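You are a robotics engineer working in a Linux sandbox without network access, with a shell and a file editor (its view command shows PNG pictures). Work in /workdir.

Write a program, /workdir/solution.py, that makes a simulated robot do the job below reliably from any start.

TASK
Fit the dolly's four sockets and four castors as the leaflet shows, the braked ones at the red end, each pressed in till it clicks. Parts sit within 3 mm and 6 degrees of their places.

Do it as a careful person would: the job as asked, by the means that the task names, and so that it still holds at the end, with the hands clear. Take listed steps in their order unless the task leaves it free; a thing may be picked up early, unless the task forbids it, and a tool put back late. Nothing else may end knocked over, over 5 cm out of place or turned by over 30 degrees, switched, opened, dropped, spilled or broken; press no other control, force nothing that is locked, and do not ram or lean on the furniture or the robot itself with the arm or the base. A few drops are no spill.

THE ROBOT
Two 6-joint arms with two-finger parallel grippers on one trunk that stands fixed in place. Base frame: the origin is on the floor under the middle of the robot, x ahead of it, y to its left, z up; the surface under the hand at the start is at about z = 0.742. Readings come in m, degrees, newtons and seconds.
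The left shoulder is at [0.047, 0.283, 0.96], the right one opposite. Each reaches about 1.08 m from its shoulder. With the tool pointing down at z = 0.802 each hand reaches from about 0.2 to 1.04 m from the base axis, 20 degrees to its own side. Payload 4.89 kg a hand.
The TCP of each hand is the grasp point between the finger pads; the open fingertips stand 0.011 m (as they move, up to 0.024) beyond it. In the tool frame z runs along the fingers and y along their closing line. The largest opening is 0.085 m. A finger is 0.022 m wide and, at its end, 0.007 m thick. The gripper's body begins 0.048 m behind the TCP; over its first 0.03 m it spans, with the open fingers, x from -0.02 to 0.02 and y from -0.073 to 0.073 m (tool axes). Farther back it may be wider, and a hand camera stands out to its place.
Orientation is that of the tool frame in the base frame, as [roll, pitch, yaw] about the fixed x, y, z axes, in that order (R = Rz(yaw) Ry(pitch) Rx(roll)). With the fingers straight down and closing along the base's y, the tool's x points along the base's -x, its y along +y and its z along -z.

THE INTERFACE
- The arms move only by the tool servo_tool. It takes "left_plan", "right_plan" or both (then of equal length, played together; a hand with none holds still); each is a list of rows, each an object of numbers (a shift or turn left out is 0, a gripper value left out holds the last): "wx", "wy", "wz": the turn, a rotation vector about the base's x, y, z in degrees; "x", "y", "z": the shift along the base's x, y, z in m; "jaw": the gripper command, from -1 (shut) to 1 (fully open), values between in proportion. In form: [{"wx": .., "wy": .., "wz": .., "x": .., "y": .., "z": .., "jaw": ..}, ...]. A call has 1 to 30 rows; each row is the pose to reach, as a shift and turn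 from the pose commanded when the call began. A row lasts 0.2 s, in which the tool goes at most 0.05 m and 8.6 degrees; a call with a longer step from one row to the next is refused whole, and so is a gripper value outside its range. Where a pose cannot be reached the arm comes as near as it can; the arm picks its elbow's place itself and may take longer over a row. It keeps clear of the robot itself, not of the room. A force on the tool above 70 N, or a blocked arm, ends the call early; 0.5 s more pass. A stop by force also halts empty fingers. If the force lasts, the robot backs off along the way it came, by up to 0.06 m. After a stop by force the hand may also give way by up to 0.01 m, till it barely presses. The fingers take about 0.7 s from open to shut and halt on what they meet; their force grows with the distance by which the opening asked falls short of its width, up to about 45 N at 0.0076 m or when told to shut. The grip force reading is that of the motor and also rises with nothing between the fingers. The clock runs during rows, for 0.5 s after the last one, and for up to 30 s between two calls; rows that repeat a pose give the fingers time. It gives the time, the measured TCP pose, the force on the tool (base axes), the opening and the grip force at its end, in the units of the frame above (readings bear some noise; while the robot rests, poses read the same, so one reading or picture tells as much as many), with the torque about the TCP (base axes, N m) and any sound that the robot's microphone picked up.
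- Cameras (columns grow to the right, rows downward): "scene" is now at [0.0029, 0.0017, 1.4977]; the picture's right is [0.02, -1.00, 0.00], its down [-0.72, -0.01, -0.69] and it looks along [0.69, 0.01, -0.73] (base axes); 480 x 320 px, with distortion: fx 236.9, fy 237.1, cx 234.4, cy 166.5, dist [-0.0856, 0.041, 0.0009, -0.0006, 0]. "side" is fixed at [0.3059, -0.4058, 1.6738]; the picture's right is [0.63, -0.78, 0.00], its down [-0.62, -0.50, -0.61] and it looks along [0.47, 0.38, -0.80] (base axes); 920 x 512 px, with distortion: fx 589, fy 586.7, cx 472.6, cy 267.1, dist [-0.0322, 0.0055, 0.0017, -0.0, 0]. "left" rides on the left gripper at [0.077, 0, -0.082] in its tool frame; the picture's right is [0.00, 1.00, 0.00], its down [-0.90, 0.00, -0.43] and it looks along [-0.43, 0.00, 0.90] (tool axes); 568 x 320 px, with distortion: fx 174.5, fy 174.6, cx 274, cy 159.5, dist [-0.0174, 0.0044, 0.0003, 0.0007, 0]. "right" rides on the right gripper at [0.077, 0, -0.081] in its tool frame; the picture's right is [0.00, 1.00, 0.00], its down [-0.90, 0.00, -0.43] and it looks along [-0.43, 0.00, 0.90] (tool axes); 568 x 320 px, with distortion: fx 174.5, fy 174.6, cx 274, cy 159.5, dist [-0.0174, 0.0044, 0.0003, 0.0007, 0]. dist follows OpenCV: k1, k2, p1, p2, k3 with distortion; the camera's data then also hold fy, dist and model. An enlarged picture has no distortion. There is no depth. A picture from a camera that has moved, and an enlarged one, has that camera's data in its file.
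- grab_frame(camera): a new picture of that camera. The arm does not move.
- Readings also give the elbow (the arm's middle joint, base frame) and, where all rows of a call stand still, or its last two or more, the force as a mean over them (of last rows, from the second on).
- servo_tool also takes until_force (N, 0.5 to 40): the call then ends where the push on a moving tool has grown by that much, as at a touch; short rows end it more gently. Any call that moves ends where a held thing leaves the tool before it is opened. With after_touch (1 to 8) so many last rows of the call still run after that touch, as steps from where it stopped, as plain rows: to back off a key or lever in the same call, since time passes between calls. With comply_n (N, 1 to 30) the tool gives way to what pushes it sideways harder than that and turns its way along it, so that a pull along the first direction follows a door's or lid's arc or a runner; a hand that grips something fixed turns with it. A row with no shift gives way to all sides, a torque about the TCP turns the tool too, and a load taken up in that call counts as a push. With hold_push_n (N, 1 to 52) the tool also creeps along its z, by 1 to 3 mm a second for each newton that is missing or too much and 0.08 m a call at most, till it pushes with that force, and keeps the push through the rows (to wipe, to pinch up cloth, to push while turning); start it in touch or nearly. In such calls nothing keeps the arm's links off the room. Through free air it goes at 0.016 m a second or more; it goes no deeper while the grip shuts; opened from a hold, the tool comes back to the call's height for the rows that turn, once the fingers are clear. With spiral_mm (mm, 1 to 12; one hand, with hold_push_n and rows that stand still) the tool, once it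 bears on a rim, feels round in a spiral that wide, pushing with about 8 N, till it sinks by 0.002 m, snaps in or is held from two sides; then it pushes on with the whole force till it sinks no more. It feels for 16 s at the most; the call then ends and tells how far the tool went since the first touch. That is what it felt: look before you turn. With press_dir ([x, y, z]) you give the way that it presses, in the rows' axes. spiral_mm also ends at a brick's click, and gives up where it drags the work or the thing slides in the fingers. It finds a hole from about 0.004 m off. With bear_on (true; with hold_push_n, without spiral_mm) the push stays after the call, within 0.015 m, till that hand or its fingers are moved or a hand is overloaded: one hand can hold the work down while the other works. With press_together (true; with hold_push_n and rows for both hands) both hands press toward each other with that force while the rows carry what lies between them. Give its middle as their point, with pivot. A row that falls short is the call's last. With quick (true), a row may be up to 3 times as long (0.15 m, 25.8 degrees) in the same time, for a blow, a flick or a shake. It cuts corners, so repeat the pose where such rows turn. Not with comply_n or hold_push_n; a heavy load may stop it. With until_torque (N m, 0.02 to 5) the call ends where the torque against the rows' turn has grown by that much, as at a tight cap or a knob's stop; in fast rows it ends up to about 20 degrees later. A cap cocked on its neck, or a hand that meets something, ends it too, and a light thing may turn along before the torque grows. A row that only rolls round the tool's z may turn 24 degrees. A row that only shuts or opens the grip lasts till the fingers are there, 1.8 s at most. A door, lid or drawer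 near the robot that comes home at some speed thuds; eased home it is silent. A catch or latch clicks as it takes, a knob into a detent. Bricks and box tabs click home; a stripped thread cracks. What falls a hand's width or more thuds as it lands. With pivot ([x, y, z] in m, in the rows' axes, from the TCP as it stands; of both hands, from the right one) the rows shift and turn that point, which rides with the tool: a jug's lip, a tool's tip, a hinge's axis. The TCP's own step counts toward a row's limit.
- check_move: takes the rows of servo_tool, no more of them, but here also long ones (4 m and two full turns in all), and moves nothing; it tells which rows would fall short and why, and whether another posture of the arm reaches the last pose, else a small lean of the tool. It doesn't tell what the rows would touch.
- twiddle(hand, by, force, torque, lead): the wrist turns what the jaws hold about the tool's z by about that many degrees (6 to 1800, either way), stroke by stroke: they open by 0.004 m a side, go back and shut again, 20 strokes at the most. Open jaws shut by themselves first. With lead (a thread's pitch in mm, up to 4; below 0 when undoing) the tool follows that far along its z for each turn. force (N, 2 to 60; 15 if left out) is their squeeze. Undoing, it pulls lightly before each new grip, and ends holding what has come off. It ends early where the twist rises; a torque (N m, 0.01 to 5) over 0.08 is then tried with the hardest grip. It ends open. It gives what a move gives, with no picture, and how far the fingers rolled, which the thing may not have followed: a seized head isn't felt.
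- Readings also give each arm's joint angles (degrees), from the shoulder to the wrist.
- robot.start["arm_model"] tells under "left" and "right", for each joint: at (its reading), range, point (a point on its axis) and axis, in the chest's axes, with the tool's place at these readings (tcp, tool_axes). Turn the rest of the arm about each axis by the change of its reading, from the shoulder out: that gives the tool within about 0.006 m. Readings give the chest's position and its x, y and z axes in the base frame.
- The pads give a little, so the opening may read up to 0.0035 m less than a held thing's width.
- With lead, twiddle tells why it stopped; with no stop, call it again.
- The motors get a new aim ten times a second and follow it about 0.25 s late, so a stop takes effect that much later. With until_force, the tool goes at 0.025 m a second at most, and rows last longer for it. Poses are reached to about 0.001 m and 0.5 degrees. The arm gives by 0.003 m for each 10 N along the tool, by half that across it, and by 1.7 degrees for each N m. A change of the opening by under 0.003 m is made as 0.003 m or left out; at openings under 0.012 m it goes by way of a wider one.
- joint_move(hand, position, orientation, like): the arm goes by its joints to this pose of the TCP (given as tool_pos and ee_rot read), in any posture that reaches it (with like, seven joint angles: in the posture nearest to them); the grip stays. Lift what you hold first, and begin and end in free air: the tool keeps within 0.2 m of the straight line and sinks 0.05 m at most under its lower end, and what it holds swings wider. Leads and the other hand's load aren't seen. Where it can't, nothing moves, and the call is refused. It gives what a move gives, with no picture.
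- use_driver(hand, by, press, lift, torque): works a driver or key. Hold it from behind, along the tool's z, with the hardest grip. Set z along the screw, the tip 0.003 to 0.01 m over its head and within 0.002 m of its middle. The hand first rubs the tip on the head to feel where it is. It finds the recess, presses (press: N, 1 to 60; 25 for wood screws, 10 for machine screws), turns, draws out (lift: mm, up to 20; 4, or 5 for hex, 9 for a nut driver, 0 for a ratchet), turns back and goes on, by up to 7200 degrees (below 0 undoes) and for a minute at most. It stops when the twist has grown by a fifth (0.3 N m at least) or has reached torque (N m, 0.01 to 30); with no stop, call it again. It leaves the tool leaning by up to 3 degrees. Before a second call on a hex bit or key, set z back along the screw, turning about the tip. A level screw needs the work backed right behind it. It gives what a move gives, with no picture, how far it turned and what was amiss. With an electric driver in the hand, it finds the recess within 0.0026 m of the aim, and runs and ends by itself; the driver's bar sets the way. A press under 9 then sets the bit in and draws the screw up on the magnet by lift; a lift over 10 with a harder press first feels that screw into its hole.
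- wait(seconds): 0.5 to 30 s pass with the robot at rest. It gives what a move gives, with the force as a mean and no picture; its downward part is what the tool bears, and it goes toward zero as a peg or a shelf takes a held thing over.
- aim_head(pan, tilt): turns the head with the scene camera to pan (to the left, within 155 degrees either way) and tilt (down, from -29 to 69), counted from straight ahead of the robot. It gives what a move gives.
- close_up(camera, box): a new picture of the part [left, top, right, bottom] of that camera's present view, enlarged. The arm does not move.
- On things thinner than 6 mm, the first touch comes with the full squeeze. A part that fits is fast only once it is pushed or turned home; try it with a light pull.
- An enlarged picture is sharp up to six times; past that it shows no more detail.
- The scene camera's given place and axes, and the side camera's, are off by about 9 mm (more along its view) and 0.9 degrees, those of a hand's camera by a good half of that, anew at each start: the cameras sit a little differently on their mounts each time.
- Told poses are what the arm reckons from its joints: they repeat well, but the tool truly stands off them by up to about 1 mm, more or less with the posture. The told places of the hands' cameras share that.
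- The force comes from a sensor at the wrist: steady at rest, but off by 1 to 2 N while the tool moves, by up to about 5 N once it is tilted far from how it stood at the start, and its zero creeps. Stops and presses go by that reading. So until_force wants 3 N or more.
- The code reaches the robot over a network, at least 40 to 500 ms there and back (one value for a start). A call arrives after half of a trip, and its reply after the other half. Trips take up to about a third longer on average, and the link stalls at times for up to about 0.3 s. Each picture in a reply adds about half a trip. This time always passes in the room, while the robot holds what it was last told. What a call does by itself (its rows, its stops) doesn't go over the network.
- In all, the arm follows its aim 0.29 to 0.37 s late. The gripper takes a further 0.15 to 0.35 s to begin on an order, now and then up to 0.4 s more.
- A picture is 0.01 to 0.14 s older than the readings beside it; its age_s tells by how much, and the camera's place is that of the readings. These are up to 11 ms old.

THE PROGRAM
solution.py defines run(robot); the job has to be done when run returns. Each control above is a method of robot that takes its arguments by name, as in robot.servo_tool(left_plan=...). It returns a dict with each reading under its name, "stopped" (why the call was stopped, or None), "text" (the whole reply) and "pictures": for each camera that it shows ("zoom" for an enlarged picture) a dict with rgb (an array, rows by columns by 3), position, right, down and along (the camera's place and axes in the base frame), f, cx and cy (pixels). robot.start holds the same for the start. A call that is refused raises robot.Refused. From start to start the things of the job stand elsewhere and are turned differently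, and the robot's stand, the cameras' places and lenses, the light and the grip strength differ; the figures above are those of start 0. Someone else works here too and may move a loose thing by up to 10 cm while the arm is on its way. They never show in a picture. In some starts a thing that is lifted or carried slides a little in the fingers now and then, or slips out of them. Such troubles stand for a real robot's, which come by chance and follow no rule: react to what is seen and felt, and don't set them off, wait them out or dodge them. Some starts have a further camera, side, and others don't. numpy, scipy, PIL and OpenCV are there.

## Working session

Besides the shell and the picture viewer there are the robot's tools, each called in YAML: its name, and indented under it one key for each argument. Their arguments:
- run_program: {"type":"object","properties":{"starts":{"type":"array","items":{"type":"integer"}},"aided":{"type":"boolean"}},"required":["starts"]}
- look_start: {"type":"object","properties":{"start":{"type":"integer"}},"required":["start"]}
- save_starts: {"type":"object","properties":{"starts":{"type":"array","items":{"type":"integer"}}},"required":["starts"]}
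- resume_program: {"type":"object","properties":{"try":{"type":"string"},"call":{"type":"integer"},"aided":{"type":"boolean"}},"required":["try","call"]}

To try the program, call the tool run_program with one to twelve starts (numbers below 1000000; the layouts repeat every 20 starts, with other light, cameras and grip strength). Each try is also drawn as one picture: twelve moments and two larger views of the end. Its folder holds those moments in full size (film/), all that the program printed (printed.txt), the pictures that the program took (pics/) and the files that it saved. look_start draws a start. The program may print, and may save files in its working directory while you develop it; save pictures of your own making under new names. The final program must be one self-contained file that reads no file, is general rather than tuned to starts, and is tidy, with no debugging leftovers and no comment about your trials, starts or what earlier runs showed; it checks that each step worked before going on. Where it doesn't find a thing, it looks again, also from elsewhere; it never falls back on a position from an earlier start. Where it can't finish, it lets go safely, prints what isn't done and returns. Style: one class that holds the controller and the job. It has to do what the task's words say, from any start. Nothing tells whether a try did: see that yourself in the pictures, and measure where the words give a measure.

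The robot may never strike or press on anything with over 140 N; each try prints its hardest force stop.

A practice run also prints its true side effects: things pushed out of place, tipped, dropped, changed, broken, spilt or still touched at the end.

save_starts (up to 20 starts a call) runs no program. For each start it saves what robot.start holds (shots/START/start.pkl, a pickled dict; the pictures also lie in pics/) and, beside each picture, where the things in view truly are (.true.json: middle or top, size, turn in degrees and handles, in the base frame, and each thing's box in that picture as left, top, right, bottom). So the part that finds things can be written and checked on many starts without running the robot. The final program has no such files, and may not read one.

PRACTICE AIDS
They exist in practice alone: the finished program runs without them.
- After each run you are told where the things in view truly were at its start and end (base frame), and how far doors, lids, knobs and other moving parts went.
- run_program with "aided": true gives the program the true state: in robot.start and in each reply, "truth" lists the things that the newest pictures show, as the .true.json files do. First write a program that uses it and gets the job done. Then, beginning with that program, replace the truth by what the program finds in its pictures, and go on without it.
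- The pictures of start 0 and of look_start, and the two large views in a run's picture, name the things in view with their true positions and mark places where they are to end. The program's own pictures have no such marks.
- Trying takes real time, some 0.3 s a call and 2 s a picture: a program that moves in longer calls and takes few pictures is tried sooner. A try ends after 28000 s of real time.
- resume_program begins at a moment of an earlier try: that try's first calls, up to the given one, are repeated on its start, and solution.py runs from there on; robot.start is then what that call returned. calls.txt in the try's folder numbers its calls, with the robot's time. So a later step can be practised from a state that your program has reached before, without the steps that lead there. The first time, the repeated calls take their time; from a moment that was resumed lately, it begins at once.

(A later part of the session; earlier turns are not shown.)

```bash
cd /workdir; ls runs/003_start0 runs/003_start0/pics; cat runs/003_start0/calls.txt; head -c 5000 runs/003_start0/printed.txt; python3 -c "
from PIL import Image
import glob
for f in sorted(glob.glob('runs/003_start0/pics/*.png')): print(f,Image.open(f).size)"
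```

```text
runs/003_start0:
calls.txt
film
film.png
pics
printed.txt
solution.py

runs/003_start0/pics:
000_left.json
000_left.png
000_right.json
000_right.png
000_scene.json
000_scene.png
000_side.json
000_side.png
001_zoom.json
001_zoom.png
002_zoom.json
002_zoom.png
003_zoom.json
003_zoom.png
004_zoom.json
004_zoom.png
005_zoom.json
005_zoom.png
006_zoom.json
006_zoom.png
007_zoom.json
007_zoom.png
008_zoom.json
008_zoom.png
009_zoom.json
009_zoom.png
010_zoom.json
010_zoom.png
011_zoom.json
011_zoom.png
012_zoom.json
012_zoom.png
013_right.json
013_right.png
1 0.2 s close_up
2 0.6 s close_up
3 1.0 s close_up
4 1.4 s close_up
5 1.8 s close_up
6 2.2 s close_up
7 2.6 s close_up
8 3.0 s close_up
9 3.4 s close_up
10 3.9 s close_up
11 4.2 s close_up
12 4.7 s close_up
13 5.2 s grab_frame
14 6.4 s servo_tool
['Refused', 'start']
3.87 times; it has an f, cx and cy of its own
{'position': array([0.0029, 0.0017, 1.4977]), 'right': array([ 0.0191, -0.9998,  0.    ]), 'down': array([-0.7249, -0.0139, -0.6887]), 'along': array([ 0.6885,  0.0132, -0.7251]), 'f': 917.7, 'cx': 197.5, 'cy': 442.1, 'age_s': 0.028, 'rgb': (320, 480, 3)}
{'position': array([ 0.3059, -0.4058,  1.6738]), 'right': array([ 0.6255, -0.7802,  0.    ]), 'down': array([-0.6207, -0.4976, -0.606 ]), 'along': array([ 0.4728,  0.379 , -0.7955]), 'f': 1410.2, 'cx': 175.8, 'cy': 528.0, 'age_s': 0.089, 'rgb': (511, 920, 3)}
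{'position': array([ 0.5049, -0.2794,  1.1192]), 'right': array([-4.e-04,  1.e+00,  1.e-04]), 'down': array([9.022e-01, 3.000e-04, 4.313e-01]), 'along': array([ 4.313e-01,  2.000e-04, -9.022e-01]), 'f': 922.4, 'cx': 119.2, 'cy': 395.7, 'age_s': 0.024, 'rgb': (319, 568, 3)}
taken dict_keys(['right'])
t: 6.4
left_tool_pos: [0.5698, 0.2389, 1.0534]
left_ee_rot: [-180.0, 0.0, 180.0]
left_contact_force: [-0.4, -0.3, 0.0]
left_ft_torque: [0.03, -0.06, -0.02]
left_grip_width: 0.0851
left_grasp_force: 0.1
left_joint angles: [5.2, 5.7, 0.0, 97.2, 102.9, 90.0, 5.2]
left_elbow: [0.101, 0.409, 1.3829]
right_tool_pos: [0.5812, -0.2798, 1.0176]
right_ee_rot: [180.0, 0.0, -180.0]
right_contact_force: [0.7, 0.3, 0.4]
right_ft_torque: [-0.04, 0.1, 0.01]
right_grip_width: 0.0851
right_grasp_force: 0.0
right_joint angles: [0.6, 6.8, 0.0, 101.3, 108.1, 90.0, 0.7]
right_elbow: [0.111, -0.4119, 1.382]
right joints allow a turn about the tool's z of: [170.0, -170.0]
chest position: [-0.0, 0.0, 0.96]
chest axes: [[1.0, 0.0, 0.0], [0.0, 1.0, 0.0], [0.0, 0.0, 1.0]]
head pan, tilt: [1.1, 46.5] dict_keys([]) dict_keys(['stopped', 'text', 't', 'left_tool_pos', 'left_ee_rot', 'left_contact_force', 'left_ft_torque', 'left_grip_width', 'left_grasp_force', 'left_joint angles', 'left_elbow', 'right_tool_pos', 'right_ee_rot', 'right_contact_force', 'right_ft_torque', 'right_grip_width', 'right_grasp_force', 'right_joint angles', 'right_elbow', "right joints allow a turn about the tool's z of", 'chest position', 'chest axes', 'head pan, tilt', 'truth', 'pictures'])
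[{'name': 'dolly board', 'centre': [0.782, 0.033, 0.763], 'size': [0.34, 0.25, 0.042], 'yaw': -96.0, 'tilt': 0, 'foot_top_z': [0.742, 0.784]}, {'name': 'castor socket', 'centre': [0.757, 0.428, 0.758], 'size': [0.028, 0.028, 0.032], 'yaw': -34.0, 'tilt': 0, 'foot_top_z': [0.742, 0.774]}, {'name': 'castor socket', 'centre': [0.818, 0.44, 0.758], 'size': [0.028, 0.028, 0.032], 'yaw': 110.0, 'tilt': 0, 'foot_top_z': [0.742, 0.774]}, {'name': 'castor socket', 'centre': [0.756, 0.25, 0.758], 'size': [0.028, 0.028, 0.032], 'yaw': 127.0, 'tilt': 0, 'foot_top_z': [0.742, 0.774]}, {'name': 'castor socket', 'centre': [0.888, 0.279, 0.758], 'size': [0.028, 0.028, 0.032], 'yaw': -102.0, 'tilt': 0, 'foot_top_z': [0.742, 0.774]}, {'name': 'braked castor', 'centre': [0.741, -0.232, 0.789], 'size': [0.072, 0.032, 0.082], 'yaw': -88.0, 'tilt': 3, 'foot_top_z': [0.746, 0.832]}, {'name': 'braked castor', 'centre': [0.903, -0.429, 0.756], 'size': [0.072, 0.032, 0.082], 'yaw': 72.0, 'tilt': 90, 'foot_top_z': [0.738, 0.775]}, {'name': 'plain castor', 'centre': [0.844, -0.221, 0.789], 'size': [0.058, 0.032, 0.082], 'yaw': -88.0, 'tilt': 0, 'foot_top_z': [0.748, 0.83]}, {'name': 'plain castor', 'centre': [0.583, -0.219, 0.757], 'size': [0.058, 0.032, 0.082], 'yaw': 15.0, 'tilt': 92, 'foot_top_z': [0.739, 0.775]}, {'name': 'castor holder', 'centre': [0.794, -0.254, 0.754], 'size': [0.17, 0.19, 0.024], 'yaw': -88.0, 'tilt': 0, 'foot_top_z': [0.742, 0.766]}, {'name': 'socket holder', 'centre': [0.725, 0.329, 0.756], 'size': [0.13, 0.13, 0.028], 'yaw': -86.0, 'tilt': 0, 'foot_top_z': [0.742, 0.77]}]
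runs/003_start0/pics/000_left.png (568, 320)
runs/003_start0/pics/000_right.png (568, 320)
runs/003_start0/pics/000_scene.png (480, 320)
runs/003_start0/pics/000_side.png (920, 512)
runs/003_start0/pics/001_zoom.png (480, 320)
runs/003_start0/pics/002_zoom.png (480, 320)
runs/003_start0/pics/003_zoom.png (480, 320)
runs/003_start0/pics/004_zoom.png (480, 320)
runs/003_start0/pics/005_zoom.png (480, 320)
runs/003_start0/pics/006_zoom.png (480, 320)
runs/003_start0/pics/007_zoom.png (480, 320)
runs/003_start0/pics/008_zoom.png (920, 511)
runs/003_start0/pics/009_zoom.png (920, 511)
runs/003_start0/pics/010_zoom.png (920, 511)
runs/003_start0/pics/011_zoom.png (920, 511)
runs/003_start0/pics/012_zoom.png (568, 319)
runs/003_start0/pics/013_right.png (568, 320)
```

```bash
cd /workdir; cat > mont.py <<'E'
import sys
from PIL import Image, ImageDraw
def mont(files,out,cols=3,w=None):
    ims=[Image.open(f).convert('RGB') for f in files]
    if w: ims=[i.resize((w,int(i.height*w/i.width)),Image.LANCZOS) for i in ims]
    W=max(i.width for i in ims);H=max(i.height for i in ims)
    M=Image.new('RGB',(W*cols,H*((len(ims)+cols-1)//cols)))
    for k,i in enumerate(ims):
        ImageDraw.Draw(i).text((3,3),files[k].split('/')[-1],fill=(255,0,255))
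        M.paste(i,((k%cols)*W,(k//cols)*H))
    M.save(out)
if __name__=='__main__':
    mont(sys.argv[4:],sys.argv[1],int(sys.argv[2]),int(sys.argv[3]) or None)
E
P=runs/003_start0/pics; python3 mont.py tmp/a.png 2 800 $P/002_zoom.png $P/003_zoom.png $P/004_zoom.png $P/005_zoom.png;  python3 mont.py tmp/b.png 2 800 $P/008_zoom.png $P/009_zoom.png $P/010_zoom.png $P/011_zoom.png $P/012_zoom.png $P/007_zoom.png
```

```text
(no output)
```

View /workdir/tmp/a.png

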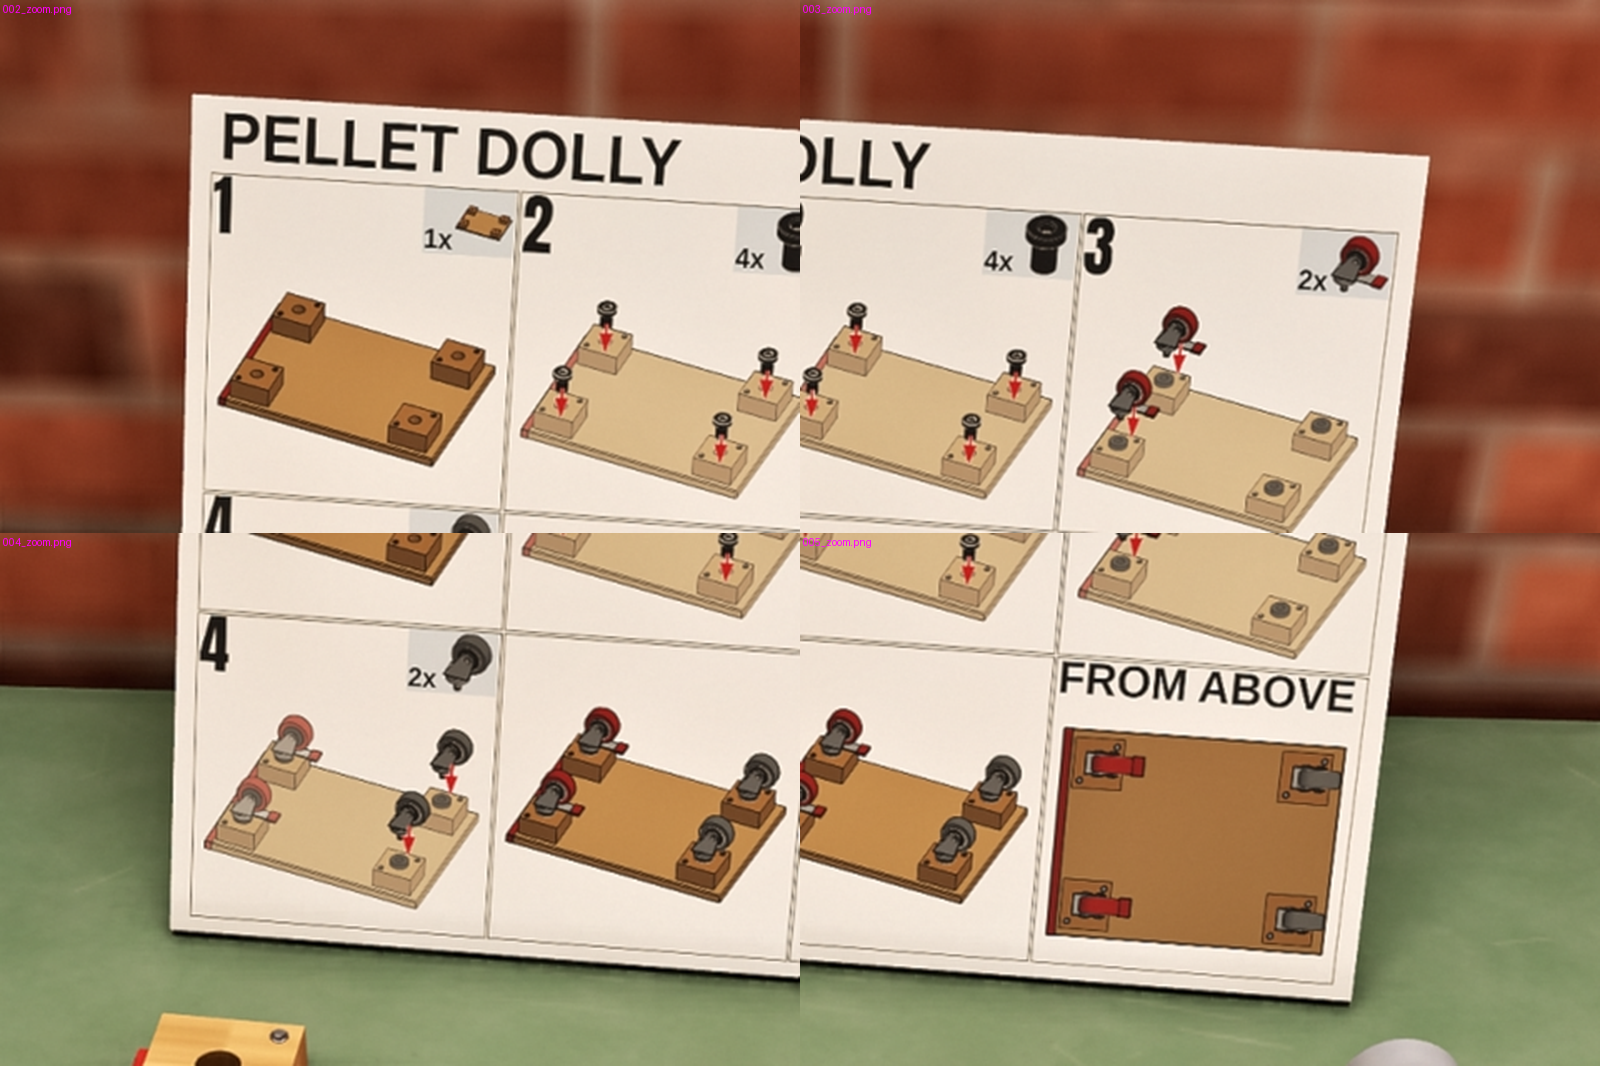

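View /workdir/tmp/b.png

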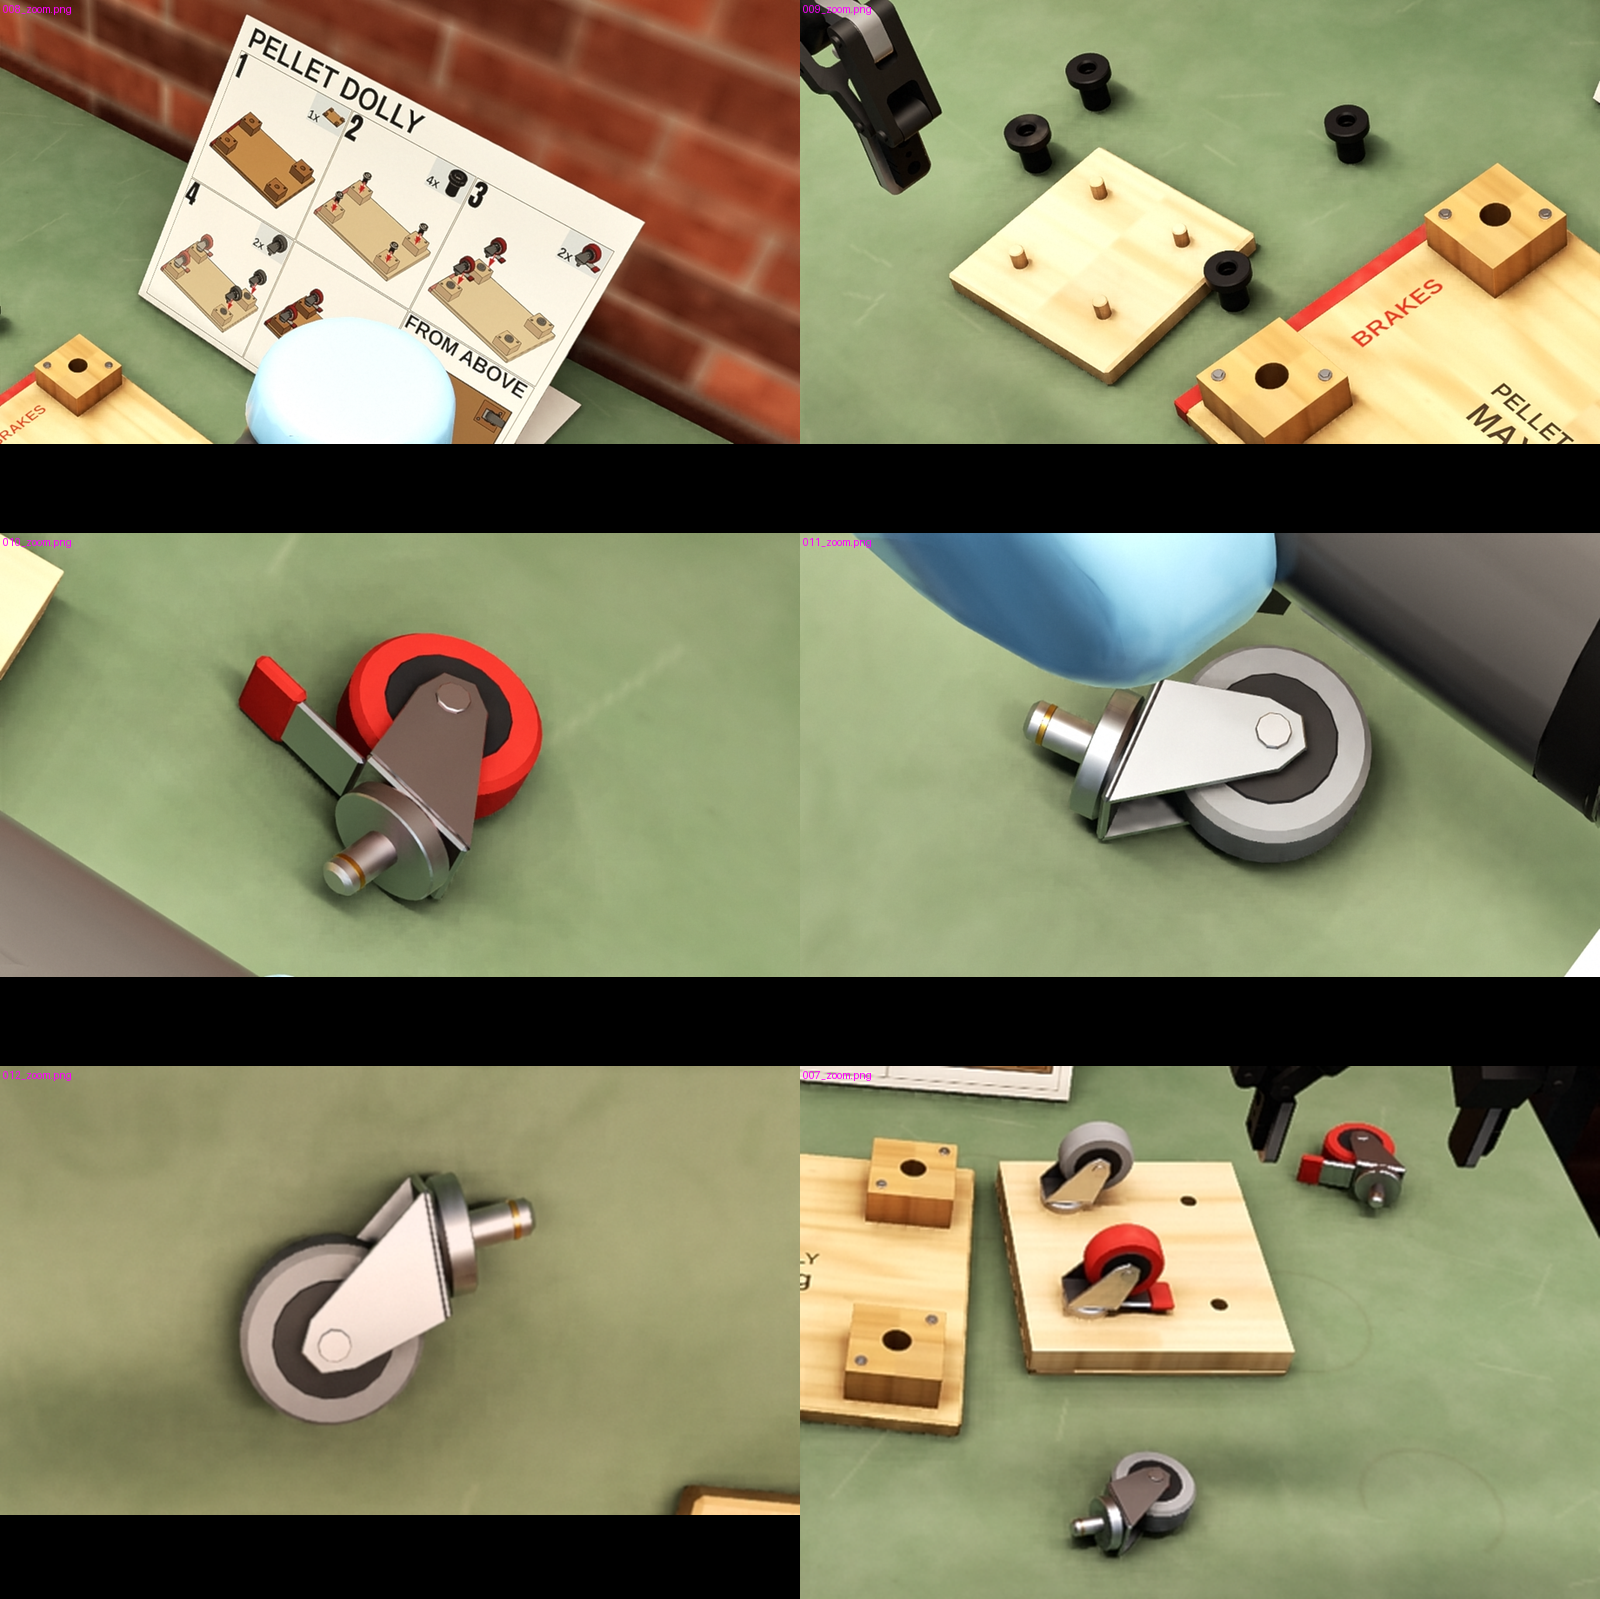

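```bash
mkdir -p /workdir/dev; cd /workdir; cat > dev/base.py <<'E'
import numpy as np, cv2, pickle
from scipy.spatial.transform import Rotation as Rot
SIDE={'left':1,'right':-1}
def T_(R=np.eye(3),p=(0,0,0)):
    T=np.eye(4);T[:3,:3]=R;T[:3,3]=p;return T
def rv(v): return Rot.from_rotvec(np.asarray(v,float)).as_matrix()
def rz(d): return rv([0,0,np.radians(d)])
def ry(d): return rv([0,np.radians(d),0])
def rx(d): return rv([np.radians(d),0,0])
DOWN=np.diag([-1.,1,-1])
def ik(hand,T):
    s=SIDE[hand];z=T[:3,2];W=T[:3,3]-0.242*z-np.array([0.06,0.42*s,0.96])
    r2=W[0]**2+W[1]**2-0.134**2
    if r2<=0: return None
    phi=np.arctan2(W[1],W[0])+s*np.arctan2(0.134,np.sqrt(r2))
    e=np.array([np.cos(phi),np.sin(phi),0]);n=np.array([-e[1],e[0],0])
    a=np.cross(z,n);a/=np.linalg.norm(a)
    w=W-0.1*a;u,v=w@e,w[2]
    c=(u*u+v*v-0.425**2-0.392**2)/(2*0.425*0.392)
    if abs(c)>1: return None
    q4=np.arccos(c);q2=np.arctan2(u,v)-np.arctan2(0.392*np.sin(q4),0.425+0.392*c)
    q5=q2+q4-np.arctan2(-a[2],a@e)
    q6=np.arccos(s*z@n)
    q7=s*np.arctan2(-T[:3,0]@np.cross(a,z),-T[:3,0]@a)
    return np.degrees([-s*phi,q2,0,q4,q5,q6,q7])
class Bot:
    def __init__(s,robot):
        s.r=robot;s.last=robot.start;s.n=0;s.log=[]
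    def pose(s,h):
        return T_(Rot.from_euler('xyz',s.last[h+'_ee_rot'],degrees=True).as_matrix(),s.last[h+'_tool_pos'])
    def call(s,name,**k):
        r=getattr(s.r,name)(**k);s.n+=1
        if 'left_tool_pos' in r: s.last=r
        if r.get('stopped'): print('STOP',s.n,name,r['stopped'])
        return r
    def move(s,h,T,jaw=None,step=0.04,turn=7.5,**k):
        A=s.pose(h);d=T[:3,3]-A[:3,3]
        za,zb=A[:3,2],T[:3,2]
        ax=np.cross(za,zb);sw=ax/max(np.linalg.norm(ax),1e-9)*np.arctan2(np.linalg.norm(ax),za@zb)
        tw=Rot.from_matrix((rv(sw)@A[:3,:3]).T@T[:3,:3]).as_rotvec()[2]
        qa,qb=ik(h,A),ik(h,T)
        if qb is None: print('no ik',T[:3,3])
        elif qa is not None:
            want=-SIDE[h]*np.radians(qb[6]-qa[6]);tw+=2*np.pi*np.round((want-tw)/(2*np.pi))
        n=int(max(1,np.ceil(np.linalg.norm(d)/step),np.ceil(np.degrees(np.hypot(np.linalg.norm(sw),tw))*1.05/turn)))
        P=[T_(rv(sw*i/n)@A[:3,:3]@rv([0,0,tw*i/n]),A[:3,3]+d*i/n) for i in range(1,n+1)]
        while P:
            rows=[]
            for Q in P[:20]:
                w=np.degrees(Rot.from_matrix(Q[:3,:3]@A[:3,:3].T).as_rotvec());t=Q[:3,3]-A[:3,3]
                row=dict(zip(('x','y','z','wx','wy','wz'),map(float,(*t,*w))))
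                if jaw is not None: row['jaw']=jaw
                rows.append(row)
            A=P[:20][-1];P=P[20:]
            r=s.call('servo_tool',**{h+'_plan':rows},**k)
            if r['stopped']: break
        return r
    def jaw(s,h,w):
        return s.call('servo_tool',**{h+'_plan':[{'jaw':float(np.clip(w/0.0425-1,-1,1))}]})
    def cam(s,h):
        p=s.r.start['pictures'][h];A=T_(Rot.from_euler('xyz',s.r.start[h+'_ee_rot'],degrees=True).as_matrix(),s.r.start[h+'_tool_pos'])
        return np.linalg.inv(A)@T_(np.array([p['right'],p['down'],p['along']]).T,p['position'])
    def view(s,h,pt,R,dist,ang=0):
        C=s.cam(h);ray=C[:3,:3]@np.array([0,np.sin(np.radians(ang)),np.cos(np.radians(ang))])
        return T_(R,np.asarray(pt)-R@(C[:3,3]+dist*ray))
    def zoom(s,h,pt,rad,tag=''):
        p=s.r.start['pictures'][h];C=s.pose(h)@s.cam(h) if h in SIDE else T_(np.array([p['right'],p['down'],p['along']]).T,p['position'])
        return s.zoomc(h,C,pt,rad,tag)
    def zoomc(s,h,C,pt,rad,tag=''):
        p=s.r.start['pictures'][h]
        q=np.linalg.solve(C,[*pt,1])[:3];u=p['cx']+p['f']*q[0]/q[2];v=p['cy']+p['f']*q[1]/q[2]
        H,W=p['rgb'].shape[:2];hh=min(max(p['f']*rad/q[2]*np.linalg.norm(q)/q[2],H/12),H/2);ww=hh*W/H
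        u=np.clip(u,ww,W-ww);v=np.clip(v,hh,H-hh)
        r=s.call('close_up',camera=h,box=[float(u-ww),float(v-hh),float(u+ww),float(v+hh)])
        z=r['pictures']['zoom'];s.log.append(dict(z,n=s.n,cam=h,tag=tag,tool={k:s.pose(k) for k in SIDE},width={k:s.last[k+'_grip_width'] for k in SIDE},truth=r.get('truth')))
        return z
    def save(s): pickle.dump(s.log,open('log.pkl','wb'))
E
cat > tmp/t.py <<'E'
import sys;sys.path.insert(0,'dev')
from base import *
for k in (0,1,5):
    s=pickle.load(open(f'shots/{k}/start.pkl','rb'))
    class R: start=s
    b=Bot(R)
    for h in SIDE: print(ik(h,b.pose(h)).round(1),s[h+'_joint angles']); print(b.cam(h).round(4)[:3].ravel())
E
python3 tmp/t.py
```

```text
[  5.2   5.7   0.   97.2 102.9  90.    5.2] [5.2, 5.6, 0.0, 97.3, 102.9, 90.0, 5.2]
[ 1.800e-03 -9.023e-01 -4.310e-01  7.650e-02  1.000e+00  2.200e-03
 -5.000e-04  7.000e-04  1.400e-03 -4.310e-01  9.023e-01 -8.090e-02]
[  0.6   6.1   0.   99.2 105.2  90.    0.6] [0.6, 6.1, 0.0, 99.2, 105.2, 90.0, 0.7]
[ 2.000e-04 -9.022e-01 -4.312e-01  7.660e-02  1.000e+00  1.000e-04
  1.000e-04  6.000e-04  0.000e+00 -4.312e-01  9.022e-01 -8.150e-02]
[ -6.6  22.7   0.   85.  107.7  90.   -6.6] [-6.6, 22.7, 0.0, 85.0, 107.7, 90.0, -6.6]
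[ 3.000e-04 -9.027e-01 -4.304e-01  7.670e-02  1.000e+00  0.000e+00
  6.000e-04  6.000e-04 -5.000e-04 -4.304e-01  9.027e-01 -8.080e-02]
[ 16.4   8.3   0.   94.8 103.1  90.   16.4] [16.4, 8.3, 0.0, 94.8, 103.1, 90.0, 16.4]
[ 9.000e-04 -9.025e-01 -4.307e-01  7.670e-02  1.000e+00  2.000e-04
  1.700e-03  4.000e-04 -1.600e-03 -4.307e-01  9.025e-01 -8.180e-02]
[-11.7  11.2   0.   97.5 108.7  90.  -11.7] [-11.7, 11.2, 0.0, 97.5, 108.7, 90.0, -11.7]
[ 2.000e-04 -9.026e-01 -4.304e-01  7.780e-02  1.000e+00  6.000e-04
 -8.000e-04  3.000e-04  9.000e-04 -4.304e-01  9.026e-01 -8.080e-02]
[ 17.   10.4   0.   98.3 108.7  90.   17. ] [17.0, 10.4, 0.0, 98.3, 108.7, 90.0, 17.0]
[ 2.000e-04 -9.026e-01 -4.305e-01  7.770e-02  1.000e+00  4.000e-04
 -4.000e-04 -0.000e+00  6.000e-04 -4.305e-01  9.026e-01 -8.170e-02]
```

```bash
cd /workdir; cat > dev/exp1.py <<'E'
def run(robot):
    b=Bot(robot);tr=robot.start['truth']
    for t in tr:
        c=np.array(t['centre']);nm=t['name']
        h='left' if 'socket' in nm else 'right'
        if nm=='castor socket': sp=t['tilt']>5
        elif nm.endswith('castor'): sp=not(t['tilt']<5 and c[2]>0.787 or 88<t['tilt']<93)
        else: continue
        if not sp: continue
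        print(t)
        for yaw,tilt,ang in ((0,0,-25),(70,0,15),(-70,0,15)):
            R=rz(yaw)@ry(-tilt)@DOWN
            T=b.view(h,c,R,0.24,ang)
            if ik(h,T) is None: print('skip');continue
            b.move(h,T);b.zoom(h,c,0.035 if 'socket' in nm else 0.06,nm)
    b.save()
E
cat dev/base.py dev/exp1.py > solution.py
```

```text
(no output)
```

run_program:
  starts: [5,10,11,12,13,19,4,18]
  aided: true

```text
start 5: the program ran to its end; ended at 10 s after 6 calls; force stops 0; side effects: none; picture: runs/004_start5/film.png
truly, at the start (base frame, m): dolly board middle [0.762, 0.122, 0.763], turned 90.0 degrees; castor socket middle [0.622, 0.456, 0.773], turned -93.0 degrees; castor socket middle [0.672, 0.472, 0.758], turned -126.0 degrees; castor socket middle [0.606, 0.353, 0.773], turned 61.0 degrees; castor socket middle [0.829, 0.358, 0.758], turned -62.0 degrees; braked castor middle [0.509, -0.064, 0.756], turned -18.0 degrees; braked castor middle [0.611, -0.196, 0.772], turned 85.0 degrees; plain castor middle [0.831, -0.139, 0.789], turned -80.0 degrees; plain castor middle [0.744, -0.246, 0.789], turned -80.0 degrees; socket holder middle [0.666, 0.387, 0.756], turned -99.0 degrees; castor holder middle [0.785, -0.179, 0.754], turned -80.0 degrees
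truly, at the end (base frame, m): dolly board middle [0.762, 0.122, 0.763], turned 90.0 degrees; castor socket middle [0.622, 0.456, 0.773], turned -93.0 degrees; castor socket middle [0.672, 0.472, 0.758], turned -126.0 degrees; castor socket middle [0.606, 0.353, 0.773], turned 61.0 degrees; castor socket middle [0.829, 0.358, 0.758], turned -62.0 degrees; braked castor middle [0.509, -0.064, 0.756], turned -18.0 degrees; braked castor middle [0.611, -0.196, 0.772], turned 85.0 degrees; plain castor middle [0.831, -0.139, 0.789], turned -80.0 degrees; plain castor middle [0.744, -0.246, 0.789], turned -80.0 degrees; castor holder middle [0.785, -0.179, 0.754], turned -80.0 degrees; socket holder middle [0.666, 0.387, 0.756], turned -99.0 degrees
{'name': 'braked castor', 'centre': [0.611, -0.196, 0.772], 'size': [0.072, 0.032, 0.082], 'yaw': 85.0, 'tilt': 25, 'foot_top_z': [0.719, 0.825]}

start 10: the program ran to its end; ended at 25 s after 12 calls; force stops 0; side effects: none; picture: runs/004_start10/film.png
truly, at the start (base frame, m): dolly board middle [0.665, -0.039, 0.763], turned 20.0 degrees; castor socket middle [0.649, 0.343, 0.758], turned -77.0 degrees; castor socket middle [0.725, 0.332, 0.758], turned -108.0 degrees; castor socket middle [0.593, 0.224, 0.758], turned -172.0 degrees; castor socket middle [0.776, 0.154, 0.754], turned 91.0 degrees; braked castor middle [0.778, -0.289, 0.756], turned -45.0 degrees; braked castor middle [0.761, -0.476, 0.789], turned -110.0 degrees; plain castor middle [0.833, -0.337, 0.777], turned -104.0 degrees; plain castor middle [0.498, -0.317, 0.757], turned 137.0 degrees; socket holder middle [0.67, 0.235, 0.756], turned -90.0 degrees; castor holder middle [0.735, -0.396, 0.754], turned -110.0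 degrees
truly, at the end (base frame, m): dolly board middle [0.665, -0.039, 0.763], turned 20.0 degrees; castor socket middle [0.649, 0.343, 0.758], turned -77.0 degrees; castor socket middle [0.725, 0.332, 0.758], turned -108.0 degrees; castor socket middle [0.593, 0.224, 0.758], turned -172.0 degrees; castor socket middle [0.776, 0.154, 0.754], turned 91.0 degrees; braked castor middle [0.778, -0.289, 0.756], turned -45.0 degrees; braked castor middle [0.761, -0.476, 0.789], turned -110.0 degrees; plain castor middle [0.833, -0.337, 0.777], turned -104.0 degrees; plain castor middle [0.498, -0.317, 0.757], turned 137.0 degrees; socket holder middle [0.67, 0.235, 0.756], turned -90.0 degrees; castor holder middle [0.735, -0.396, 0.754], turned -110.0 degrees; dolly leaflet middle [0.997, -0.017, 0.875], turned -95.0 degrees
{'name': 'castor socket', 'centre': [0.776, 0.154, 0.754], 'size': [0.028, 0.028, 0.032], 'yaw': 91.0, 'tilt': 78, 'foot_top_z': [0.732, 0.776]}
{'name': 'plain castor', 'centre': [0.833, -0.337, 0.777], 'size': [0.058, 0.032, 0.082], 'yaw': -104.0, 'tilt': 22, 'foot_top_z': [0.728, 0.826]}

start 11: the program ran to its end; ended at 23 s after 12 calls; force stops 0; side effects: none; picture: runs/004_start11/film.png
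truly, at the start (base frame, m): dolly board middle [0.771, 0.001, 0.763], turned -91.0 degrees; castor socket middle [0.63, 0.356, 0.758], turned -145.0 degrees; castor socket middle [0.762, 0.383, 0.758], turned 92.0 degrees; castor socket middle [0.706, 0.199, 0.753], turned -172.0 degrees; castor socket middle [0.81, 0.247, 0.758], turned -142.0 degrees; braked castor middle [0.55, -0.224, 0.756], turned -23.0 degrees; braked castor middle [0.705, -0.426, 0.783], turned 40.0 degrees; plain castor middle [0.873, -0.24, 0.757], turned -169.0 degrees; plain castor middle [0.594, -0.382, 0.789], turned -97.0 degrees; castor holder middle [0.653, -0.33, 0.754], turned -97.0 degrees; socket holder middle [0.72, 0.285, 0.756], turned -90.0 degrees
truly, at the end (base frame, m): dolly board middle [0.771, 0.001, 0.763], turned -91.0 degrees; castor socket middle [0.63, 0.356, 0.758], turned -145.0 degrees; castor socket middle [0.762, 0.383, 0.758], turned 92.0 degrees; castor socket middle [0.706, 0.199, 0.753], turned -172.0 degrees; castor socket middle [0.81, 0.247, 0.758], turned -142.0 degrees; braked castor middle [0.55, -0.224, 0.756], turned -23.0 degrees; braked castor middle [0.705, -0.426, 0.783], turned 40.0 degrees; plain castor middle [0.873, -0.24, 0.757], turned -169.0 degrees; plain castor middle [0.594, -0.382, 0.789], turned -97.0 degrees; socket holder middle [0.72, 0.285, 0.756], turned -90.0 degrees; castor holder middle [0.653, -0.33, 0.754], turned -97.0 degrees
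{'name': 'castor socket', 'centre': [0.706, 0.199, 0.753], 'size': [0.028, 0.028, 0.032], 'yaw': -172.0, 'tilt': 78, 'foot_top_z': [0.733, 0.773]}
{'name': 'braked castor', 'centre': [0.705, -0.426, 0.783], 'size': [0.072, 0.032, 0.082], 'yaw': 40.0, 'tilt': 1, 'foot_top_z': [0.741, 0.825]}

start 12: the program ran to its end; ended at 20 s after 12 calls; force stops 0; side effects: none; picture: runs/004_start12/film.png
truly, at the start (base frame, m): dolly board middle [0.596, 0.03, 0.763], turned -170.0 degrees; castor socket middle [0.545, 0.334, 0.758], turned 45.0 degrees; castor socket middle [0.754, 0.307, 0.758], turned -90.0 degrees; castor socket middle [0.58, 0.27, 0.758], turned -88.0 degrees; castor socket middle [0.66, 0.257, 0.773], turned 120.0 degrees; braked castor middle [0.471, -0.192, 0.762], turned -155.0 degrees; braked castor middle [0.701, -0.265, 0.757], turned 148.0 degrees; plain castor middle [0.849, -0.213, 0.757], turned -136.0 degrees; plain castor middle [0.528, -0.35, 0.789], turned -80.0 degrees; socket holder middle [0.67, 0.285, 0.756], turned -90.0 degrees; castor holder middle [0.569, -0.284, 0.754], turned -80.0 degrees
truly, at the end (base frame, m): dolly board middle [0.596, 0.03, 0.763], turned -170.0 degrees; castor socket middle [0.545, 0.334, 0.758], turned 45.0 degrees; castor socket middle [0.754, 0.307, 0.758], turned -90.0 degrees; castor socket middle [0.58, 0.27, 0.758], turned -88.0 degrees; castor socket middle [0.66, 0.257, 0.773], turned 120.0 degrees; braked castor middle [0.471, -0.192, 0.762], turned -155.0 degrees; braked castor middle [0.701, -0.265, 0.757], turned 148.0 degrees; plain castor middle [0.849, -0.213, 0.757], turned -136.0 degrees; plain castor middle [0.528, -0.35, 0.789], turned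 -80.0 degrees; socket holder middle [0.67, 0.285, 0.756], turned -90.0 degrees; castor holder middle [0.569, -0.284, 0.754], turned -80.0 degrees
{'name': 'castor socket', 'centre': [0.545, 0.334, 0.758], 'size': [0.028, 0.028, 0.032], 'yaw': 45.0, 'tilt': 180, 'foot_top_z': [0.742, 0.774]}
{'name': 'braked castor', 'centre': [0.471, -0.192, 0.762], 'size': [0.072, 0.032, 0.082], 'yaw': -155.0, 'tilt': 105, 'foot_top_z': [0.733, 0.791]}

start 13: the program ran to its end; ended at 24 s after 12 calls; force stops 0; side effects: none; picture: runs/004_start13/film.png
truly, at the start (base frame, m): dolly board middle [0.695, 0.0, 0.763], turned -90.0 degrees; castor socket middle [0.536, 0.285, 0.758], turned -108.0 degrees; castor socket middle [0.717, 0.358, 0.758], turned -87.0 degrees; castor socket middle [0.589, 0.271, 0.773], turned -28.0 degrees; castor socket middle [0.648, 0.215, 0.758], turned 43.0 degrees; braked castor middle [0.57, -0.223, 0.772], turned 179.0 degrees; braked castor middle [0.793, -0.457, 0.769], turned 53.0 degrees; plain castor middle [0.906, -0.189, 0.757], turned 9.0 degrees; plain castor middle [0.471, -0.3, 0.757], turned 158.0 degrees; castor holder middle [0.747, -0.354, 0.754], turned -96.0 degrees; socket holder middle [0.656, 0.293, 0.756], turned -112.0 degrees
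truly, at the end (base frame, m): dolly board middle [0.695, 0.0, 0.763], turned -90.0 degrees; castor socket middle [0.536, 0.285, 0.758], turned -108.0 degrees; castor socket middle [0.717, 0.358, 0.758], turned -87.0 degrees; castor socket middle [0.589, 0.271, 0.773], turned -28.0 degrees; castor socket middle [0.648, 0.215, 0.758], turned 43.0 degrees; braked castor middle [0.57, -0.223, 0.772], turned 179.0 degrees; braked castor middle [0.793, -0.457, 0.769], turned 53.0 degrees; plain castor middle [0.906, -0.189, 0.757], turned 9.0 degrees; plain castor middle [0.471, -0.3, 0.757], turned 158.0 degrees; castor holder middle [0.747, -0.354, 0.754], turned -96.0 degrees; socket holder middle [0.656, 0.293, 0.756], turned -112.0 degrees
{'name': 'braked castor', 'centre': [0.57, -0.223, 0.772], 'size': [0.072, 0.032, 0.082], 'yaw': 179.0, 'tilt': 25, 'foot_top_z': [0.719, 0.825]}
{'name': 'braked castor', 'centre': [0.793, -0.457, 0.769], 'size': [0.072, 0.032, 0.082], 'yaw': 53.0, 'tilt': 105, 'foot_top_z': [0.727, 0.811]}

start 19: the program ran to its end; ended at 10 s after 6 calls; force stops 0; side effects: none; picture: runs/004_start19/film.png
truly, at the start (base frame, m): dolly board middle [0.748, 0.093, 0.763], turned -21.0 degrees; castor socket middle [0.722, 0.492, 0.758], turned -48.0 degrees; castor socket middle [0.906, 0.451, 0.773], turned -85.0 degrees; castor socket middle [0.685, 0.314, 0.758], turned -62.0 degrees; castor socket middle [0.847, 0.372, 0.773], turned -174.0 degrees; braked castor middle [0.744, -0.131, 0.767], turned 50.0 degrees; braked castor middle [0.836, -0.375, 0.756], turned -5.0 degrees; plain castor middle [1.018, -0.21, 0.757], turned 134.0 degrees; plain castor middle [0.625, -0.289, 0.757], turned 36.0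 degrees; socket holder middle [0.896, 0.385, 0.756], turned -74.0 degrees
truly, at the end (base frame, m): dolly board middle [0.748, 0.093, 0.763], turned -21.0 degrees; castor socket middle [0.722, 0.492, 0.758], turned -48.0 degrees; castor socket middle [0.906, 0.451, 0.773], turned -85.0 degrees; castor socket middle [0.685, 0.314, 0.758], turned -62.0 degrees; castor socket middle [0.847, 0.372, 0.773], turned -174.0 degrees; braked castor middle [0.744, -0.131, 0.767], turned 50.0 degrees; braked castor middle [0.836, -0.375, 0.756], turned -5.0 degrees; plain castor middle [1.018, -0.21, 0.757], turned 134.0 degrees; plain castor middle [0.625, -0.289, 0.757], turned 36.0 degrees; castor holder middle [0.857, -0.205, 0.754], turned -92.0 degrees; dolly leaflet middle [1.119, 0.063, 0.875], turned -83.0 degrees; socket holder middle [0.896, 0.385, 0.756], turned -74.0 degrees
{'name': 'braked castor', 'centre': [0.744, -0.131, 0.767], 'size': [0.072, 0.032, 0.082], 'yaw': 50.0, 'tilt': 106, 'foot_top_z': [0.728, 0.805]}

start 4: the program ran to its end; ended at 8 s after 4 calls; force stops 0; side effects: none; picture: runs/004_start4/film.png
truly, at the start (base frame, m): dolly board middle [0.837, -0.012, 0.763], turned -177.0 degrees; castor socket middle [0.691, 0.313, 0.758], turned -156.0 degrees; castor socket middle [0.923, 0.257, 0.773], turned -104.0 degrees; castor socket middle [0.682, 0.196, 0.758], turned 168.0 degrees; castor socket middle [0.874, 0.186, 0.773], turned -73.0 degrees; braked castor middle [0.724, -0.225, 0.756], turned 172.0 degrees; braked castor middle [0.758, -0.455, 0.756], turned -80.0 degrees; plain castor middle [0.902, -0.162, 0.758], turned -66.0 degrees; plain castor middle [0.586, -0.255, 0.757], turned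 121.0 degrees; castor holder middle [0.862, -0.28, 0.754], turned -81.0 degrees
truly, at the end (base frame, m): dolly board middle [0.837, -0.012, 0.763], turned -177.0 degrees; castor socket middle [0.691, 0.313, 0.758], turned -156.0 degrees; castor socket middle [0.923, 0.257, 0.773], turned -104.0 degrees; castor socket middle [0.682, 0.196, 0.758], turned 168.0 degrees; castor socket middle [0.874, 0.186, 0.773], turned -73.0 degrees; braked castor middle [0.724, -0.225, 0.756], turned 172.0 degrees; braked castor middle [0.758, -0.455, 0.756], turned -80.0 degrees; plain castor middle [0.902, -0.162, 0.758], turned -66.0 degrees; plain castor middle [0.586, -0.255, 0.757], turned 121.0 degrees; castor holder middle [0.862, -0.28, 0.754], turned -81.0 degrees; dolly leaflet middle [1.142, 0.036, 0.875], turned -93.0 degrees; socket holder middle [0.882, 0.232, 0.756], turned -104.0 degrees
{'name': 'plain castor', 'centre': [0.902, -0.162, 0.758], 'size': [0.058, 0.032, 0.082], 'yaw': -66.0, 'tilt': 87, 'foot_top_z': [0.733, 0.782]}
skip

start 18: the program ran to its end; ended at 10 s after 6 calls; force stops 0; side effects: none; picture: runs/004_start18/film.png
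truly, at the start (base frame, m): dolly board middle [0.687, -0.058, 0.763], turned -92.0 degrees; castor socket middle [0.56, 0.218, 0.758], turned -92.0 degrees; castor socket middle [0.797, 0.268, 0.773], turned 90.0 degrees; castor socket middle [0.668, 0.208, 0.758], turned -7.0 degrees; castor socket middle [0.738, 0.194, 0.773], turned -147.0 degrees; braked castor middle [0.549, -0.285, 0.788], turned -150.0 degrees; braked castor middle [0.802, -0.516, 0.756], turned -59.0 degrees; plain castor middle [0.619, -0.367, 0.789], turned -117.0 degrees; plain castor middle [0.435, -0.354, 0.757], turned -53.0 degrees; castor holder middle [0.558, -0.372, 0.754], turned -117.0 degrees; socket holder middle [0.729, 0.271, 0.756], turned -118.0 degrees; dolly leaflet middle [0.939, -0.046, 0.875], turned -88.0 degrees
truly, at the end (base frame, m): dolly board middle [0.687, -0.058, 0.763], turned -92.0 degrees; castor socket middle [0.56, 0.218, 0.758], turned -92.0 degrees; castor socket middle [0.797, 0.268, 0.773], turned 90.0 degrees; castor socket middle [0.668, 0.208, 0.758], turned -7.0 degrees; castor socket middle [0.738, 0.194, 0.773], turned -147.0 degrees; braked castor middle [0.549, -0.285, 0.788], turned -150.0 degrees; braked castor middle [0.802, -0.516, 0.756], turned -59.0 degrees; plain castor middle [0.619, -0.367, 0.789], turned -117.0 degrees; plain castor middle [0.435, -0.354, 0.757], turned -53.0 degrees; castor holder middle [0.558, -0.372, 0.754], turned -117.0 degrees; socket holder middle [0.729, 0.271, 0.756], turned -118.0 degrees; dolly leaflet middle [0.939, -0.046, 0.875], turned -88.0 degrees
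{'name': 'braked castor', 'centre': [0.549, -0.285, 0.788], 'size': [0.072, 0.032, 0.082], 'yaw': -150.0, 'tilt': 10, 'foot_top_z': [0.741, 0.835]}
```

```bash
cd /workdir; ls runs/004_start5; F=""; for s in 5 10 11 12 13 19 4 18; do F="$F $(ls runs/004_start$s/pics/*zoom.png)"; done; set -- $F; echo $#; python3 mont.py tmp/a.png 3 568 ${@:1:18}; python3 mont.py tmp/b.png 3 568 ${@:19}
```

```text
calls.txt
film
film.png
log.pkl
pics
printed.txt
solution.py
35
```

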